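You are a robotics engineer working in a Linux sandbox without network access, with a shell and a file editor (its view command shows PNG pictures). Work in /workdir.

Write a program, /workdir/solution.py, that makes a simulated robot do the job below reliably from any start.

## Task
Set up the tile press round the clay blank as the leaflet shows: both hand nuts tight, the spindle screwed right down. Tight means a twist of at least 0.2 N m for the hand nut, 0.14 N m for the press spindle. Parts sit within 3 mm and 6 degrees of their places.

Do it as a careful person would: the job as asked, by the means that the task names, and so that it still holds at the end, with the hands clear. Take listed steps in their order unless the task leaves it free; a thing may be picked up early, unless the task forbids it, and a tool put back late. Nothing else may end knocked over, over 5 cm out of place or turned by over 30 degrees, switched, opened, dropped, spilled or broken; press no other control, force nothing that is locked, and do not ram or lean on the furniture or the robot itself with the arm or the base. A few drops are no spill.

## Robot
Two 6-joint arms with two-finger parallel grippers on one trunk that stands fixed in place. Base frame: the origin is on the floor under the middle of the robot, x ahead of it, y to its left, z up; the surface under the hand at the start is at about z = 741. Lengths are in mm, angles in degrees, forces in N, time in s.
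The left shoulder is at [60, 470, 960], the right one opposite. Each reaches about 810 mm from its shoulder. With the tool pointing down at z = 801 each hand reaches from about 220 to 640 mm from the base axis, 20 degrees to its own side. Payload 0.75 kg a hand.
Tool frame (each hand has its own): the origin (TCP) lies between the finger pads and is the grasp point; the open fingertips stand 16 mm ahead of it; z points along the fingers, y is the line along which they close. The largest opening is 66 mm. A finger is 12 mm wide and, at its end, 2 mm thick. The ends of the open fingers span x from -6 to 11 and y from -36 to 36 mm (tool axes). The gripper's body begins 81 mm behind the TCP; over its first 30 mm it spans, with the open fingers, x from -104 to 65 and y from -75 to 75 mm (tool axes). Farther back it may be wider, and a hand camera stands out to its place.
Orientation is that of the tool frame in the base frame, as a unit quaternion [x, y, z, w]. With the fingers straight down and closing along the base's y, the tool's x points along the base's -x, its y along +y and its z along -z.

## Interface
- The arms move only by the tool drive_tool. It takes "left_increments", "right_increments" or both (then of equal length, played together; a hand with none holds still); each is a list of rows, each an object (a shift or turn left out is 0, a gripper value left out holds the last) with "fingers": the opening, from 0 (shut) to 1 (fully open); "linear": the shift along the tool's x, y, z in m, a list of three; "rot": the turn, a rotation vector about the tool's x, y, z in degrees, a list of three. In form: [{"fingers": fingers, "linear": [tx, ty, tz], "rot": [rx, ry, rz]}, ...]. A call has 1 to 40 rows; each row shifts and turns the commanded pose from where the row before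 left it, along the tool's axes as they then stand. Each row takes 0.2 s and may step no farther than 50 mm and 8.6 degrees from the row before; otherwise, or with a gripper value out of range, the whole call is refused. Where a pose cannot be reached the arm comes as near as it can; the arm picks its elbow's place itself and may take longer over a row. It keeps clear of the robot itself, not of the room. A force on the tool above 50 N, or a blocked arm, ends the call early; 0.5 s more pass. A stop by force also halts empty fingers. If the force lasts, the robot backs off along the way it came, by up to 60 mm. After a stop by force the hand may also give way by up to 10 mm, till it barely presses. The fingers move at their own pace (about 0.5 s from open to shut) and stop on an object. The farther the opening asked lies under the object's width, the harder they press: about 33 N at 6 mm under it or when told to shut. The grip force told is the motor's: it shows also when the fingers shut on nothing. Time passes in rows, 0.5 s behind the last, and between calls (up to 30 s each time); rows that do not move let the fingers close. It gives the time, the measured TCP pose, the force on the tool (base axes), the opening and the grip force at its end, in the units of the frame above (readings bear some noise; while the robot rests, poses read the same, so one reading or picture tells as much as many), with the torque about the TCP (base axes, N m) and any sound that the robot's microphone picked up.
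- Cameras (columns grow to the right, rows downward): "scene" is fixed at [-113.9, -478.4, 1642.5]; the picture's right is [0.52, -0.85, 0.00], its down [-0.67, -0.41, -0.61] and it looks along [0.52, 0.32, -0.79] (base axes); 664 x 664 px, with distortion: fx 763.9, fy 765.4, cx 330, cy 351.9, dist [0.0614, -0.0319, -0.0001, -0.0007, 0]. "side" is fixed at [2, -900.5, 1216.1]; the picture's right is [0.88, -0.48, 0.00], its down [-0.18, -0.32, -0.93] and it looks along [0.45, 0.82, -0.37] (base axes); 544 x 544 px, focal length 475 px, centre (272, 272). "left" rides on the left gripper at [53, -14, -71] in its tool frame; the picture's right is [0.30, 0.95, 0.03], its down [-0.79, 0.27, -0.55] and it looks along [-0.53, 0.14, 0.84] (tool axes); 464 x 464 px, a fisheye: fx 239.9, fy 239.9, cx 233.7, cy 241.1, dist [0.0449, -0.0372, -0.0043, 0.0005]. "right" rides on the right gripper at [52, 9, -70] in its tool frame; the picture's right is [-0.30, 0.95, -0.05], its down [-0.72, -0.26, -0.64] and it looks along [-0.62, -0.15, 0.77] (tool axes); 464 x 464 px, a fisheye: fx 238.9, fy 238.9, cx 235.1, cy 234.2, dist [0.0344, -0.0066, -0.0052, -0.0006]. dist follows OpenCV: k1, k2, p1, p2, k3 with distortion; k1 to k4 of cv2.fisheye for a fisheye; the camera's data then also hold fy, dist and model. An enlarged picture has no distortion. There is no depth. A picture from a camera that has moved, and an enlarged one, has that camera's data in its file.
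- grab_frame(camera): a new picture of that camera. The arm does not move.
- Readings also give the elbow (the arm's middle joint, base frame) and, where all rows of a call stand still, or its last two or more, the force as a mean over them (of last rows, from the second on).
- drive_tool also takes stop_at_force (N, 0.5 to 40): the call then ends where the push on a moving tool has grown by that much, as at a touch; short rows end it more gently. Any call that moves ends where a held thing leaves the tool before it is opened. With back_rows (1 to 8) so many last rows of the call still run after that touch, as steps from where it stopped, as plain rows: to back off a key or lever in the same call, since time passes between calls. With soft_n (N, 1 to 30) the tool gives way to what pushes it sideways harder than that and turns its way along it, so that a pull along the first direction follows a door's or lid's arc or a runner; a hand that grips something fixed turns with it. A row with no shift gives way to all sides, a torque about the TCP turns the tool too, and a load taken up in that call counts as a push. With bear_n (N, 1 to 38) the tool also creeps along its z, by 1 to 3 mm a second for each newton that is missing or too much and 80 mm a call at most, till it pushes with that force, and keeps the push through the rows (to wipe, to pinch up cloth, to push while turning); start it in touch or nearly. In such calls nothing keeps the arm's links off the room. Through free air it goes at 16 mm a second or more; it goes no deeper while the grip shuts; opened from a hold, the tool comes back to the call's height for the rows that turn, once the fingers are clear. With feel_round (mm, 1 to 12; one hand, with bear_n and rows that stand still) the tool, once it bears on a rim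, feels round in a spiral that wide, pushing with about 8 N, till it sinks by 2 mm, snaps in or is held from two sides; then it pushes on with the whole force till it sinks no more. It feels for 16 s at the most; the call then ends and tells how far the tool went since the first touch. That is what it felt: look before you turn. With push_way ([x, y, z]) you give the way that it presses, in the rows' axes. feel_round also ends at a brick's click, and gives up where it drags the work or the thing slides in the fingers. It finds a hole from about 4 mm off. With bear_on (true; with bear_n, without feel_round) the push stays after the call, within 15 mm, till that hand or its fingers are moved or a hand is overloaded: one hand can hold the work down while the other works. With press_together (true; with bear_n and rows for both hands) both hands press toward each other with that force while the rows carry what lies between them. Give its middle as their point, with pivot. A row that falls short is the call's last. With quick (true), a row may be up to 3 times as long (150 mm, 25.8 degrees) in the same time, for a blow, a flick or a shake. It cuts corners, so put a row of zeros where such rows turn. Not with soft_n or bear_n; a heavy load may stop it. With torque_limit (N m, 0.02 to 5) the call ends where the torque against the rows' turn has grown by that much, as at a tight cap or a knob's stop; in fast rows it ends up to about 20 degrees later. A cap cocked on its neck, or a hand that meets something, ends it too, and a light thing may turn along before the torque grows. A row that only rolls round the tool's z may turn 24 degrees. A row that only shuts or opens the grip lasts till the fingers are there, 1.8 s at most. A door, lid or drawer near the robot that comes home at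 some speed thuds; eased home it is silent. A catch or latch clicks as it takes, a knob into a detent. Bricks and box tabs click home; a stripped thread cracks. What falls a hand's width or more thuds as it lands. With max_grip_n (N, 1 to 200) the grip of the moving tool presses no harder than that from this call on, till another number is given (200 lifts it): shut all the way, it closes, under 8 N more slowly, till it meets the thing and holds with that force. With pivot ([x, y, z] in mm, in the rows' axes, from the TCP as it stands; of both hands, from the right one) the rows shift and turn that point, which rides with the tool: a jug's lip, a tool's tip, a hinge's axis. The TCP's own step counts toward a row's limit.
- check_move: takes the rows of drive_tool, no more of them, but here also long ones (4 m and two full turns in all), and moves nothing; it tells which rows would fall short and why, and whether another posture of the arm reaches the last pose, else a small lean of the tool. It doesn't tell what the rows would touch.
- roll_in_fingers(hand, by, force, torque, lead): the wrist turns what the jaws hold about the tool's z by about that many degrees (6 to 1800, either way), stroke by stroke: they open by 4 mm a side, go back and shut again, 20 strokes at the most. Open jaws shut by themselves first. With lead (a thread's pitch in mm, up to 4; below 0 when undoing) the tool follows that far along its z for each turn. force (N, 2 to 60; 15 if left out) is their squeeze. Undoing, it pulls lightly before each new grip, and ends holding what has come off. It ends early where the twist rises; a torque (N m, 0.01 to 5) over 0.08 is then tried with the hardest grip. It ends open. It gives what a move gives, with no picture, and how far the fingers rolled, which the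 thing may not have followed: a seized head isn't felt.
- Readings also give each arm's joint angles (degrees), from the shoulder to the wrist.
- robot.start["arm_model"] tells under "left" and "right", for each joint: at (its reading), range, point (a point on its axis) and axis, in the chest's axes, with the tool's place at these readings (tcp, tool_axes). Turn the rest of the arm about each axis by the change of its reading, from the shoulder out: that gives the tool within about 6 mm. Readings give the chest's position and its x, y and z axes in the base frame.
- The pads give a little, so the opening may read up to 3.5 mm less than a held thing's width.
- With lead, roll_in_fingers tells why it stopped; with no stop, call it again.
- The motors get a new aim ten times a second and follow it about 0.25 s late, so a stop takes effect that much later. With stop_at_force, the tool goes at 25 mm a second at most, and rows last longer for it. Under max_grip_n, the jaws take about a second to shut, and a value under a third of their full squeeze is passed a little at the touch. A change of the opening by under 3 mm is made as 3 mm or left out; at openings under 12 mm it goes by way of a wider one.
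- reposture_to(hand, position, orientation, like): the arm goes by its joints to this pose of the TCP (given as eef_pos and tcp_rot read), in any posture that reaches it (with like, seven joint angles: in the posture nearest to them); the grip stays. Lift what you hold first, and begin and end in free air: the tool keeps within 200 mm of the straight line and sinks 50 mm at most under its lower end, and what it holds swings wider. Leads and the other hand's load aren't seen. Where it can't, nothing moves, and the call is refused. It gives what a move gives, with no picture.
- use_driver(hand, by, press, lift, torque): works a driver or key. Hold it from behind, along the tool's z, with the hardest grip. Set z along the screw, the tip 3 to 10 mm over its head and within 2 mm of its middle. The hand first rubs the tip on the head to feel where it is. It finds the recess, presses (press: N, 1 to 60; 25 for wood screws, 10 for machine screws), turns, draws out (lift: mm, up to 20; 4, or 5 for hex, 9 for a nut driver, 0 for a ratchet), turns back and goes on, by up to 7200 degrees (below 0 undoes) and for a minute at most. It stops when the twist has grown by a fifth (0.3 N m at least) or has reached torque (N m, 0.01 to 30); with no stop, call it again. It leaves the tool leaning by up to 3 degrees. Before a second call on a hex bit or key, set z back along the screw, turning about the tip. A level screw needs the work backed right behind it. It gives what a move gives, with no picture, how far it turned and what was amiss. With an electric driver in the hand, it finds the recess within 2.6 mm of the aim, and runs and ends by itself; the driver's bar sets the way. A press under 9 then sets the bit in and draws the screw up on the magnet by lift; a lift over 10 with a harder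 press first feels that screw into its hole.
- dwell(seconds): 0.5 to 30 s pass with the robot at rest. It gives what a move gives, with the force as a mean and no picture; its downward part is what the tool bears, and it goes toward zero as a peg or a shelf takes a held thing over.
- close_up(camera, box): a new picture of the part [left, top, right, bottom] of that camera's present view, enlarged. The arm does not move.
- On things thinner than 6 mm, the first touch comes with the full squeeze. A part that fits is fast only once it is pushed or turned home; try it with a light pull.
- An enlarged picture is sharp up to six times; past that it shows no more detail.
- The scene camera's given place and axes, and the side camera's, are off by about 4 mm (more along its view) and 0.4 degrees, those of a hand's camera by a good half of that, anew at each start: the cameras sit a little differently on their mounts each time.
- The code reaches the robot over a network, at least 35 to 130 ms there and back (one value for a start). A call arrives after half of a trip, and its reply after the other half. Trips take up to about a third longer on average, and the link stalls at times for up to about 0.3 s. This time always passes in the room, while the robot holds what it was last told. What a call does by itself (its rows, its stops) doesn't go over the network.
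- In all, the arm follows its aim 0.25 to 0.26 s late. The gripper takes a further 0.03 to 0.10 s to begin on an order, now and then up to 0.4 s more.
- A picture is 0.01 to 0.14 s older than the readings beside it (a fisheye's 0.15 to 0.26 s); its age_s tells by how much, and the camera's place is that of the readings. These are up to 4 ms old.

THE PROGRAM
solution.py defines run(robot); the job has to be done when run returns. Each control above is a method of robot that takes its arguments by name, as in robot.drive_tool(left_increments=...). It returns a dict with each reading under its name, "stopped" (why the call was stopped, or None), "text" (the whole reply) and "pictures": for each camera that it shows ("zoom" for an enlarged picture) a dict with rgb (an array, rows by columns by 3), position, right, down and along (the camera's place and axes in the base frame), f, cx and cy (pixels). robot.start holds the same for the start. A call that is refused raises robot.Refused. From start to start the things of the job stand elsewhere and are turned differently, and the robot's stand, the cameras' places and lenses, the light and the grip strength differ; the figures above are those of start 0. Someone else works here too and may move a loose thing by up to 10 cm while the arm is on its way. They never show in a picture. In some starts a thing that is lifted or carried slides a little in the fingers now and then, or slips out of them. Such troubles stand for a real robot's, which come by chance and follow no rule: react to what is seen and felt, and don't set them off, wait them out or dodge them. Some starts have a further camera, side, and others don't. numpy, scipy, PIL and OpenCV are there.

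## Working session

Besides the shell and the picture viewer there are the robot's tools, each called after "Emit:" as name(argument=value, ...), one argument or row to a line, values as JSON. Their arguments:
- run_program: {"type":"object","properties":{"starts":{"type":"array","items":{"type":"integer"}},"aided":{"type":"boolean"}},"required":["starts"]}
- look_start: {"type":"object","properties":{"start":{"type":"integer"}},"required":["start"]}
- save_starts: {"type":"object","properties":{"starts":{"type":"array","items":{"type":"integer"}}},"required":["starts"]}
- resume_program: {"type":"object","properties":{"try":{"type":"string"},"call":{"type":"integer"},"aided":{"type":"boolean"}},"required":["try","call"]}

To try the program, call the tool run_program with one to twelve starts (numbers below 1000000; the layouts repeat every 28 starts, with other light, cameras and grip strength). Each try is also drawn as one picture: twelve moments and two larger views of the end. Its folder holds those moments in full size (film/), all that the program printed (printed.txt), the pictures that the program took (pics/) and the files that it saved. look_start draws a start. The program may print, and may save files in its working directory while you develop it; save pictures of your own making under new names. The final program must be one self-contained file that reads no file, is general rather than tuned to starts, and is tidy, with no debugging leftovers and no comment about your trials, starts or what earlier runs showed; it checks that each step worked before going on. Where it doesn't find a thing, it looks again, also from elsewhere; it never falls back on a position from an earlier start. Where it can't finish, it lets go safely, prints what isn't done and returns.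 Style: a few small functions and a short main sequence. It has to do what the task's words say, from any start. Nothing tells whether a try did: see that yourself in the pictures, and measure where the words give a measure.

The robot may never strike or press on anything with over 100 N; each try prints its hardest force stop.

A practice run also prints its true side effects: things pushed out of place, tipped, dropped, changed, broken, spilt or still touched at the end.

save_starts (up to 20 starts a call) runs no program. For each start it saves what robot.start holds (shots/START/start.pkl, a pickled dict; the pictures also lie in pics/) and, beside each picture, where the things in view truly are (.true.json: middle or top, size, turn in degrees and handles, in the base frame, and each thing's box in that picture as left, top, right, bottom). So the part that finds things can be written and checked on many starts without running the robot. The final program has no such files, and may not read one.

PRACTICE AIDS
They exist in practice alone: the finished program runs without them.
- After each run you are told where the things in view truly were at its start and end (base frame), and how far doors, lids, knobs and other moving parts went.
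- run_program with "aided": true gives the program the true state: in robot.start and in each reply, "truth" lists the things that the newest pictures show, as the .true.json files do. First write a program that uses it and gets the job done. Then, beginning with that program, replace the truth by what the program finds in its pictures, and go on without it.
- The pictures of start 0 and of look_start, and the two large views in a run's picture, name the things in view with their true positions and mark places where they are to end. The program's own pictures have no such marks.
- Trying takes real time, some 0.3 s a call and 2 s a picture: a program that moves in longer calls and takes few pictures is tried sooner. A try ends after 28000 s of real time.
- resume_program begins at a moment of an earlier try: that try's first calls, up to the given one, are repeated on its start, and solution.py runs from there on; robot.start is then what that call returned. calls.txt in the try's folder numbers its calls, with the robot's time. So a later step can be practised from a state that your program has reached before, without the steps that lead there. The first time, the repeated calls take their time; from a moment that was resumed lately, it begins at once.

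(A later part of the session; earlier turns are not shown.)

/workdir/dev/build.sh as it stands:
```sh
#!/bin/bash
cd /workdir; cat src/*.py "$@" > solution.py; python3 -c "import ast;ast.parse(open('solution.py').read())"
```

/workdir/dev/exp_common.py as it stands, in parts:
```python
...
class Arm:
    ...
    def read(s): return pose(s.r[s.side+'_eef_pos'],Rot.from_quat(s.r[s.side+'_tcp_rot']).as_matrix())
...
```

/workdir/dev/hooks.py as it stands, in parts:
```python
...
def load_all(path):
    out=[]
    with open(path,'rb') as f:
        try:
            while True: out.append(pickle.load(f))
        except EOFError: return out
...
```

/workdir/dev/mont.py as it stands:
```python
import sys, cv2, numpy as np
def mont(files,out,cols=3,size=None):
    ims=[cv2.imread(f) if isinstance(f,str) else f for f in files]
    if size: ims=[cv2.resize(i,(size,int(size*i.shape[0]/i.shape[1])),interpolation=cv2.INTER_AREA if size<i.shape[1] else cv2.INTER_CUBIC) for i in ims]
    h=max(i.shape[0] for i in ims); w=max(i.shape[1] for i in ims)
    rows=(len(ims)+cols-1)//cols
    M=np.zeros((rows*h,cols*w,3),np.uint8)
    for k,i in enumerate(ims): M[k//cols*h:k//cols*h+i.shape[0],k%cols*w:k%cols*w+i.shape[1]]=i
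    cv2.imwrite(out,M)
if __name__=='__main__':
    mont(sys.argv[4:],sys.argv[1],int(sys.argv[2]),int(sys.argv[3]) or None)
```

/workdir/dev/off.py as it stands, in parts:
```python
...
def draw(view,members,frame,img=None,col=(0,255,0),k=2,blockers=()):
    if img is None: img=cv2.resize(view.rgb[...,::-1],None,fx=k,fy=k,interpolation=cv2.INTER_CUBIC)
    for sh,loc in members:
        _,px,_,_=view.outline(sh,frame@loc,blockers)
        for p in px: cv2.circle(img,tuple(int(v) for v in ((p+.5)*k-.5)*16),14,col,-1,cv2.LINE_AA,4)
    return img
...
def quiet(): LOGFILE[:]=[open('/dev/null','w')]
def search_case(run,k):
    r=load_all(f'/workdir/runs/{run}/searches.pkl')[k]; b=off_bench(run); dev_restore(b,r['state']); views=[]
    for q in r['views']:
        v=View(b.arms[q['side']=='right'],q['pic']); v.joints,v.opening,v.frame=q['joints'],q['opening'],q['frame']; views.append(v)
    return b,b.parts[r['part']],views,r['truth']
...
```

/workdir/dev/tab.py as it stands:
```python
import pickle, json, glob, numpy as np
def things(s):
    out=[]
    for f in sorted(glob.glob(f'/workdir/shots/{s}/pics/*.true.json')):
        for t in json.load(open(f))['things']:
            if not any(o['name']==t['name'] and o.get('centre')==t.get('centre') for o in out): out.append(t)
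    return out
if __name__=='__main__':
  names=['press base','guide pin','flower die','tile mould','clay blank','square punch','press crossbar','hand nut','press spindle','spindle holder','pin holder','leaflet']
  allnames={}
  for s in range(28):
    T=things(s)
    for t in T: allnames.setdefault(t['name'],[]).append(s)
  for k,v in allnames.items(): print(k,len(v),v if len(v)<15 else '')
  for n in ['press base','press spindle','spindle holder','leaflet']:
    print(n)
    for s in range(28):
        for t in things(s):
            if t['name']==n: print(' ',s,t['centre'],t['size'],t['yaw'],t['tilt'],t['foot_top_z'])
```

```bash
cd /workdir && dev/build.sh dev/hooks.py && ls runs | grep 029 && for s in 28 30 31 33 35 37 44; do echo == $s; grep -E "DROPPED|search|TROUBLE|TRUTH|GIVEN|MARK" runs/029_start$s/log.txt | cut -c1-190 | tail -32; done
```

```text
029_start28
029_start30
029_start31
029_start33
029_start35
029_start37
029_start44
== 28
695    TRUTH press crossbar [339.0, -73.0, 750.0] -119.0 0 [741.0, 759.0] {}
707 search crossbar 170 [0.13 0.87 0.27 0.19]
740 MARK step 7 nut
948 MARK step 8 nut
1119 MARK step 9 spindle
1176 DROPPED spindle 20 41
1176 TROUBLE TEST DROP spindle
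1176    TRUTH press spindle [327.0, 49.0, 778.0] 147.0 180 [741.0, 815.0] {}
1189 search spindle 170 [72.98  0.64 72.91  0.05  0.42  0.  ]
1205 TROUBLE the spindle is not where it was
1205    TRUTH press spindle [327.0, 49.0, 778.0] 147.0 180 [741.0, 815.0] {}
1225 search spindle 170 [72.98  0.31 70.88  0.07  0.42  0.05]
1297 search spindle 2000 [72.98  0.35 75.81  0.33  0.42  0.12]
1311 TROUBLE the spindle is not where it was
1311    TRUTH press spindle [327.0, 49.0, 778.0] 147.0 180 [741.0, 815.0] {}
1331 search spindle 170 [72.99  0.34 75.99  0.11  0.42  0.06]
1403 search spindle 2000 [73.01  0.37 73.17  0.32  0.42  0.12]
1417 TROUBLE the spindle is not where it was
1417    TRUTH press spindle [327.0, 49.0, 778.0] 147.0 180 [741.0, 815.0] {}
1438 search spindle 170 [73.07  0.31 75.21  0.13  0.42  0.08]
1510 search spindle 2000 [72.99  0.33 83.31  0.26  0.42  0.12]
1532 TROUBLE the spindle is not where it was
1532    TRUTH press spindle [327.0, 49.0, 778.0] 147.0 180 [741.0, 815.0] {}
1547 search spindle 170 [72.97  0.32 73.    0.    0.42  0.11]
1620 search spindle 2000 [73.02  0.35 75.11  0.32  0.42  0.13]
1643 TROUBLE the spindle is not where it was
1643    TRUTH press spindle [327.0, 49.0, 778.0] 147.0 180 [741.0, 815.0] {}
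1657 search spindle 170 [73.03  0.32 73.    0.    0.42  0.09]
1730 search spindle 2000 [73.    0.36 74.63  0.33  0.42  0.13]
1752 TROUBLE the spindle is not where it was
1752    TRUTH press spindle [327.0, 49.0, 778.0] 147.0 180 [741.0, 815.0] {}
1752 GIVEN UP Traceback (most recent call last):
== 30
433 DROPPED mould 5 23
433 TROUBLE TEST DROP mould
433    TRUTH tile mould [474.0, 355.0, 757.0] 56.0 0 [747.0, 767.0] {}
448 search mould 170 [0.02 0.68 0.38 0.47]
488 MARK step 4 clay
511 DROPPED clay 10 16
511 TROUBLE TEST DROP clay
511    TRUTH clay blank [427.0, 350.0, 753.0] 125.0 0 [747.0, 758.0] {}
525 search clay 170 [ 0.01  0.71 90.04  0.45  0.3   0.63]
556 MARK step 5 punch
599 MARK step 6 crossbar
618 DROPPED crossbar 9 11
618 TROUBLE TEST DROP crossbar
618    TRUTH press crossbar [452.0, 324.0, 757.0] 176.0 180 [747.0, 766.0] {}
630 search crossbar 170 [0.28 0.76 0.38 0.16]
666 MARK step 7 nut
793 MARK step 8 nut
934 MARK step 9 spindle
992 DROPPED spindle 5 20
992 TROUBLE TEST DROP spindle
992    TRUTH press spindle [301.0, 23.0, 763.0] -179.0 73 [723.0, 802.0] {}
1007 search spindle 170 [73.18  0.7   0.31  0.  ]
1049 TROUBLE the spindle does not sit in its place
1049    TRUTH press spindle [411.0, 238.0, 859.0] -110.0 0 [820.0, 898.0] {}
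1064 search spindle 170 [73.    0.67 89.61  0.63  0.31  0.18]
1080 TROUBLE the spindle is not where it was
1080    TRUTH press spindle [412.0, 239.0, 859.0] -152.0 7 [817.0, 902.0] {}
1096 search spindle 170 [73.    0.   43.95  0.15  0.31  0.09]
1171 search spindle 2000 [73.01  0.24 78.39  0.24  0.31  0.1 ]
1171 GIVEN UP Traceback (most recent call last):
    bench.search(thing)
  File "solution.py", line 1204, in search
== 31
314 MARK step 2 die
383 DROPPED die 2 31
383 TROUBLE TEST DROP die
383    TRUTH flower die [402.0, 47.0, 742.0] 34.0 0 [735.0, 748.0] {}
407 search die 170 [0.05 0.63 3.31 0.56 0.27 0.07]
436 TROUBLE the right arm was stopped: stopped in row 5 (right hand): the held thing left the tool; the commanded pose is now the measured one
436    TRUTH flower die [413.0, 36.0, 742.0] 29.0 0 [735.0, 748.0] {}
459 search die 170 [0.06 0.65 2.44 0.57 0.27 0.08]
509 MARK step 3 mould
576 DROPPED mould 10 20
576 TROUBLE TEST DROP mould
576    TRUTH tile mould [388.0, -82.0, 756.0] -178.0 27 [735.0, 777.0] {}
587 search mould 170 [ 0.05  0.41 22.77  0.46  0.14  0.31]
663 search mould 2000 [0.06 0.45 2.59 0.39 0.14 0.34]
677 TROUBLE the mould is not where it was
677    TRUTH tile mould [388.0, -82.0, 756.0] -178.0 27 [735.0, 777.0] {}
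693 search mould 170 [0.08 0.51 2.67 0.44 0.14 0.3 ]
704 TROUBLE the mould is not where it was
704    TRUTH tile mould [388.0, -82.0, 756.0] -178.0 27 [735.0, 777.0] {}
719 search mould 170 [0.06 0.52 2.06 0.45 0.14 0.3 ]
727 TROUBLE the mould is not where it was
727    TRUTH tile mould [388.0, -82.0, 756.0] -178.0 27 [735.0, 777.0] {}
743 search mould 170 [0.1  0.5  2.33 0.46 0.14 0.28]
754 TROUBLE the mould is not where it was
754    TRUTH tile mould [388.0, -82.0, 756.0] -178.0 27 [735.0, 777.0] {}
770 search mould 170 [0.05 0.51 5.39 0.45 0.14 0.34]
778 TROUBLE the mould is not where it was
778    TRUTH tile mould [388.0, -82.0, 756.0] -178.0 27 [735.0, 777.0] {}
793 search mould 170 [0.08 0.51 4.68 0.46 0.14 0.34]
801 TROUBLE the mould is not where it was
801    TRUTH tile mould [388.0, -82.0, 756.0] -178.0 27 [735.0, 777.0] {}
801 GIVEN UP Traceback (most recent call last):
== 33
75 MARK survey
116 TROUBLE the die is not where it was
116    TRUTH flower die [559.0, 337.0, 737.0] -71.0 0 [731.0, 743.0] {}
134 search die 170 [0.05 0.64 1.14 0.14]
222 search base 170 [0.24 0.76 0.31 0.76 0.31 0.76]
222 MARK step 0 pin
262 MARK step 1 pin
300 MARK step 2 die
321 DROPPED die 9 19
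321 TROUBLE TEST DROP die
321    TRUTH flower die [518.0, 334.0, 750.0] -81.0 16 [731.0, 769.0] {}
332 search die 170 [ 0.04  0.3  15.78  0.62  0.16  0.07]
374 MARK step 3 mould
394 DROPPED mould 3 21
394 TROUBLE TEST DROP mould
394    TRUTH tile mould [408.0, 237.0, 740.0] 155.0 0 [731.0, 750.0] {}
408 search mould 170 [0.03 0.72 0.19 0.27]
444 MARK step 4 clay
473 DROPPED clay 7 9
473 TROUBLE TEST DROP clay
473    TRUTH clay blank [440.0, 269.0, 736.0] -154.0 180 [731.0, 741.0] {}
489 search clay 170 [ 0.04  0.76 90.    0.35  0.2   0.51]
527 MARK step 5 punch
569 MARK step 6 crossbar
589 DROPPED crossbar 11 13
589 TROUBLE TEST DROP crossbar
589    TRUTH press crossbar [325.0, 261.0, 740.0] 51.0 0 [731.0, 749.0] {}
603 search crossbar 170 [0.02 0.14 0.   0.   0.27 0.14]
677 search crossbar 2000 [0.   0.   0.   0.   0.27 0.12]
677 GIVEN UP Traceback (most recent call last):
    bench.search(thing)
  File "solution.py", line 1204, in search
== 35
470 DROPPED mould 5 13
470 TROUBLE TEST DROP mould
470    TRUTH tile mould [340.0, 294.0, 741.0] 63.0 0 [732.0, 751.0] {}
482 search mould 170 [0.03 0.79 0.08 0.3 ]
544 MARK step 4 clay
565 DROPPED clay 4 9
565 TROUBLE TEST DROP clay
565    TRUTH clay blank [403.0, 268.0, 737.0] 152.0 0 [732.0, 742.0] {}
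578 search clay 170 [ 0.04  0.79 89.94  0.53  0.31  0.35]
612 MARK step 5 punch
626 TROUBLE the punch is not where it was
626    TRUTH square punch [618.0, 24.0, 745.0] 92.0 0 [732.0, 759.0] {}
642 search punch 170 [  0.03   0.7   34.97   0.5  123.01   0.49]
721 MARK step 6 crossbar
784 DROPPED crossbar 8 15
784 TROUBLE TEST DROP crossbar
784    TRUTH press crossbar [448.0, 78.0, 741.0] 85.0 0 [732.0, 750.0] {}
799 search crossbar 170 [0.23 0.94 0.18 0.21]
836 MARK step 7 nut
1063 MARK step 8 nut
1230 MARK step 9 spindle
1257 TROUBLE the right arm was stopped: stopped in row 7 (right hand): the held thing left the tool; the commanded pose is now the measured one
1257    TRUTH press spindle [429.0, -158.0, 770.0] -176.0 180 [732.0, 809.0] {}
1273 search spindle 170 [73.03  0.32 71.92  0.12]
1349 search spindle 2000 [73.02  0.29 78.45  0.33]
1370 TROUBLE the spindle is not where it was
1370    TRUTH press spindle [429.0, -158.0, 770.0] -176.0 180 [732.0, 809.0] {}
1385 search spindle 170 [73.02  0.29 73.05  0.24]
1461 search spindle 2000 [72.96  0.28 76.53  0.31]
1461 GIVEN UP Traceback (most recent call last):
    bench.search(thing)
  File "solution.py", line 1204, in search
== 37
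301 MARK step 2 die
322 DROPPED die 3 15
322 TROUBLE TEST DROP die
322    TRUTH flower die [566.0, 299.0, 744.0] 83.0 0 [737.0, 750.0] {}
338 search die 170 [0.05 0.55 1.6  0.07 0.05 0.06]
377 MARK step 3 mould
397 DROPPED mould 11 18
397 TROUBLE TEST DROP mould
397    TRUTH tile mould [401.0, 209.0, 747.0] 40.0 0 [737.0, 757.0] {}
411 search mould 170 [0.03 0.62 2.8  0.55 0.23 0.32]
454 MARK step 4 clay
478 DROPPED clay 9 16
478 TROUBLE TEST DROP clay
478    TRUTH clay blank [456.0, 256.0, 743.0] -162.0 0 [737.0, 748.0] {}
492 search clay 170 [ 0.01  0.7  90.1   0.39  0.23  0.33]
528 MARK step 5 punch
591 TROUBLE the left arm was stopped: stopped in row 5 (left hand): the held thing left the tool; the commanded pose is now the measured one
591    TRUTH square punch [304.0, 21.0, 751.0] -168.0 0 [737.0, 765.0] {}
607 search punch 170 [  0.05   0.67  34.97   0.43 123.04   0.45   1.53   0.58   1.65   0.59 138.71   0.51   0.5    0.4 ]
651 MARK step 6 crossbar
671 DROPPED crossbar 12 14
671 TROUBLE TEST DROP crossbar
671    TRUTH press crossbar [399.0, 349.0, 747.0] 73.0 180 [737.0, 756.0] {}
683 search crossbar 170 [0.   0.   0.   0.   0.34 0.12]
754 search crossbar 2000 [0.13 0.37 6.5  0.31 0.34 0.08]
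769 TROUBLE the crossbar is not where it was
769    TRUTH press crossbar [399.0, 349.0, 747.0] 73.0 180 [737.0, 756.0] {}
785 search crossbar 170 [0.05 0.28 6.26 0.31 0.34 0.  ]
856 search crossbar 2000 [0.08 0.35 3.55 0.36 0.34 0.09]
856 GIVEN UP Traceback (most recent call last):
    bench.search(thing)
  File "solution.py", line 1204, in search
== 44
732 TROUBLE TEST DROP clay
732    TRUTH clay blank [437.0, 9.0, 751.0] -109.0 155 [737.0, 765.0] {}
746 search clay 170 [ 0.    0.   89.99  0.29 23.25  0.47 85.02  0.32  0.14  0.49]
746 MARK step 5 punch
786 MARK step 6 crossbar
805 DROPPED crossbar 8 41
805 TROUBLE TEST DROP crossbar
805    TRUTH press crossbar [489.0, 44.0, 747.0] -91.0 0 [738.0, 756.0] {}
825 search crossbar 170 [0.1  0.84 0.18 0.11]
879 MARK step 7 nut
1021 MARK step 8 nut
1154 MARK step 9 spindle
1203 DROPPED spindle 15 16
1203 TROUBLE TEST DROP spindle
1203    TRUTH press spindle [332.0, -266.0, 777.0] 35.0 180 [738.0, 815.0] {}
1215 search spindle 170 [73.04  0.36 73.53  0.25  0.4   0.06]
1291 search spindle 2000 [72.94  0.3  73.38  0.27  0.4   0.06]
1310 TROUBLE the spindle is not where it was
1310    TRUTH press spindle [332.0, -266.0, 777.0] 35.0 180 [738.0, 815.0] {}
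1324 search spindle 170 [72.95  0.31 72.78  0.24  0.4   0.04]
1398 search spindle 2000 [72.99  0.3  24.4   0.42  0.4   0.06]
1414 TROUBLE the spindle is not where it was
1414    TRUTH press spindle [332.0, -266.0, 777.0] 35.0 180 [738.0, 815.0] {}
1418 TROUBLE the right arm cannot reach [ 702. -336.  946.]
1418    TRUTH press spindle [332.0, -266.0, 777.0] 35.0 180 [738.0, 815.0] {}
1419 TROUBLE the right arm cannot reach [ 702. -336.  946.]
1419    TRUTH press spindle [332.0, -266.0, 777.0] 35.0 180 [738.0, 815.0] {}
1420 TROUBLE the right arm cannot reach [ 702. -336.  946.]
1420    TRUTH press spindle [332.0, -266.0, 777.0] 35.0 180 [738.0, 815.0] {}
1421 TROUBLE the right arm cannot reach [ 702. -336.  946.]
1421    TRUTH press spindle [332.0, -266.0, 777.0] 35.0 180 [738.0, 815.0] {}
1421 GIVEN UP Traceback (most recent call last):
```

```bash
cd /workdir && cat > /tmp/v.py <<'E'
exec(open('/workdir/dev/off.py').read()); quiet()
ims=[]
for run,kind in (('029_start30','crossbar'),('029_start37','crossbar'),('029_start33','crossbar'),('029_start31','mould'),('029_start44','clay'),('029_start28','spindle')):
    S=load_all(f'/workdir/runs/{run}/searches.pkl')
    k=[i for i,q in enumerate(S) if q['state']['parts'][q['part']][0]==kind][0]
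    b,p,views,truth=search_case(run,k)
    print(run,k,[(t['name'],t['centre'],t['yaw'],t['tilt']) for t in truth])
    im=None
    for q in b.parts:
        if q is not p: im=draw(views[0],q.alone,q.frame,im,k=1.4) if im is not None else draw(views[0],q.alone,q.frame,k=1.4)
    ims.append(im)
cv2.imwrite('/tmp/m.png',np.vstack([np.hstack(ims[:3]),np.hstack(ims[3:])]))
E
python3 /tmp/v.py; ls runs/029_start30 | grep -v jpg
```

```text
029_start30 5 [('press base', [410.0, 239.0, 809.0], -16.0, 0), ('guide pin', [374.0, 248.0, 778.0], -50.0, 3), ('guide pin', [446.0, 228.0, 778.0], -95.0, 3), ('flower die', [411.0, 237.0, 775.0], -16.0, 0), ('tile mould', [410.0, 237.0, 788.0], 164.0, 0), ('clay blank', [410.0, 239.0, 787.0], 163.0, 0), ('square punch', [410.0, 238.0, 806.0], -16.0, 0), ('press crossbar', [452.0, 324.0, 757.0], 176.0, 180), ('hand nut', [413.0, 23.0, 755.0], -125.0, 0), ('hand nut', [321.0, -67.0, 755.0], 172.0, 0), ('press spindle', [548.0, 27.0, 763.0], 159.0, 73), ('pin holder', [290.0, 569.0, 757.0], -83.0, 0), ('spindle holder', [542.0, -77.0, 767.0], -122.0, 0)]
029_start37 7 [('press base', [463.0, 119.0, 799.0], -127.0, 0), ('guide pin', [441.0, 88.0, 768.0], -70.0, 5), ('guide pin', [486.0, 148.0, 768.0], 87.0, 5), ('flower die', [463.0, 118.0, 766.0], 53.0, 0), ('tile mould', [463.0, 117.0, 778.0], -127.0, 0), ('clay blank', [464.0, 117.0, 777.0], 141.0, 0), ('square punch', [463.0, 117.0, 797.0], -37.0, 0), ('press crossbar', [399.0, 349.0, 747.0], 73.0, 180), ('hand nut', [357.0, -79.0, 745.0], -10.0, 0), ('hand nut', [283.0, -160.0, 745.0], 157.0, 0), ('press spindle', [387.0, -161.0, 753.0], 171.0, 73), ('pin holder', [294.0, 308.0, 747.0], -53.0, 0), ('spindle holder', [521.0, -135.0, 772.0], -96.0, 90), ('leaflet', [773.0, 165.0, 864.0],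 -83.0, 0)]
029_start33 5 [('press base', [514.0, 201.0, 791.0], -129.0, 0), ('guide pin', [538.0, 229.0, 761.0], -128.0, 3), ('guide pin', [492.0, 172.0, 761.0], -39.0, 3), ('flower die', [515.0, 201.0, 758.0], -128.0, 0), ('tile mould', [516.0, 201.0, 770.0], 51.0, 0), ('clay blank', [515.0, 202.0, 770.0], -39.0, 180), ('square punch', [516.0, 200.0, 789.0], 142.0, 0), ('press crossbar', [325.0, 261.0, 740.0], 51.0, 0), ('hand nut', [408.0, -55.0, 738.0], -67.0, 0), ('hand nut', [423.0, -130.0, 738.0], 50.0, 0), ('press spindle', [585.0, -68.0, 746.0], -77.0, 73), ('leaflet', [754.0, 188.0, 866.0], -87.0, 0), ('pin holder', [245.0, 293.0, 740.0], -111.0, 0), ('spindle holder', [518.0, -111.0, 764.0], -43.0, 90)]
calls.txt
film
film.png
log.txt
marks.pkl
pics
printed.txt
searches.pkl
snaps.pkl
solution.py
survey.pkl
trace.pklTraceback (most recent call last):
  File "/tmp/v.py", line 7, in <module>
    print(run,k,[(t['name'],t['centre'],t['yaw'],t['tilt']) for t in truth])
                                        ~^^^^^^^
KeyError: 'yaw'
```

View /tmp/m.png

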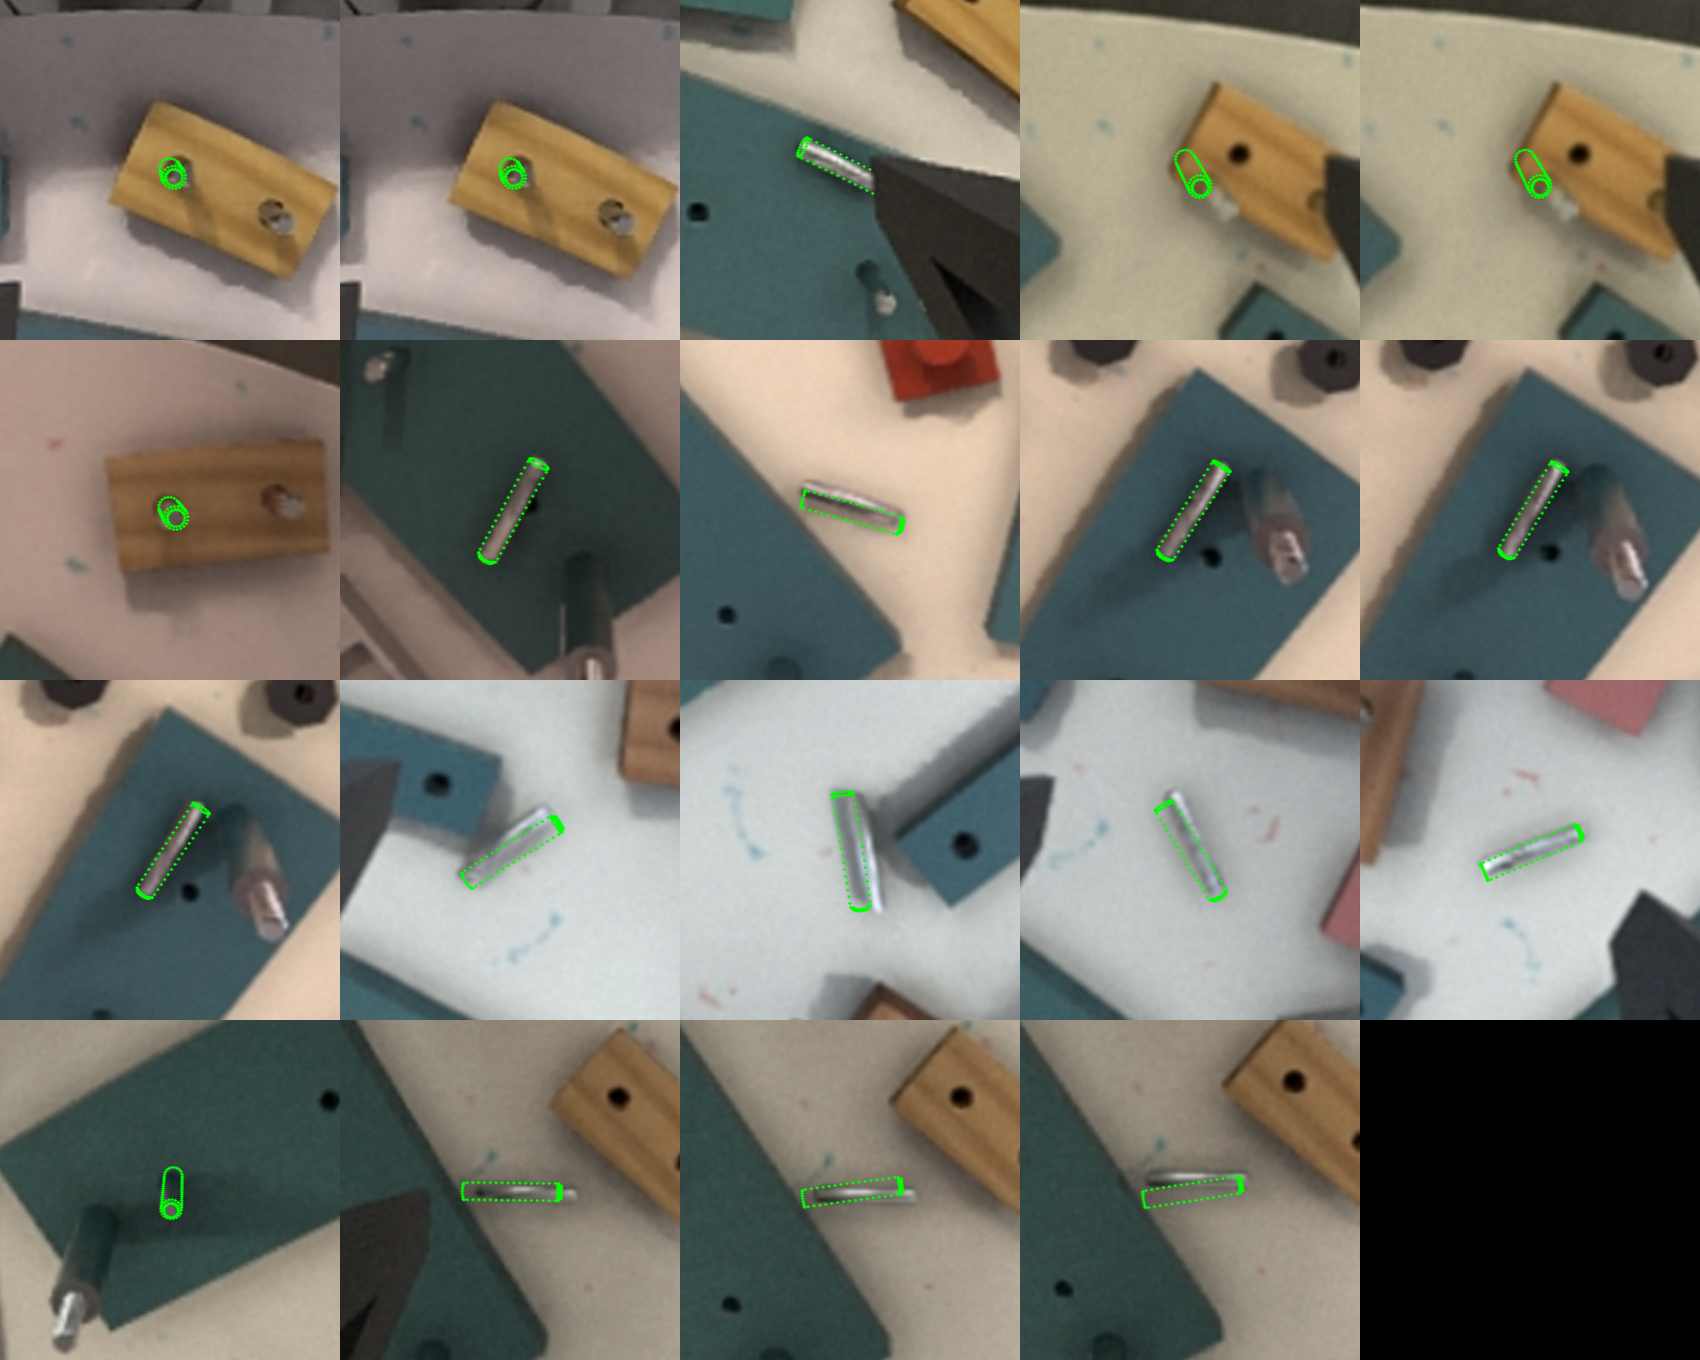

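```bash
cd /workdir && sed -i "s/    print(run,k,\[(t\['name'\].*/    print(run,k)/" /tmp/v.py && python3 /tmp/v.py
```

```text
029_start30 5
029_start37 7
029_start33 5
029_start31 4
029_start44 5
029_start28 6
```

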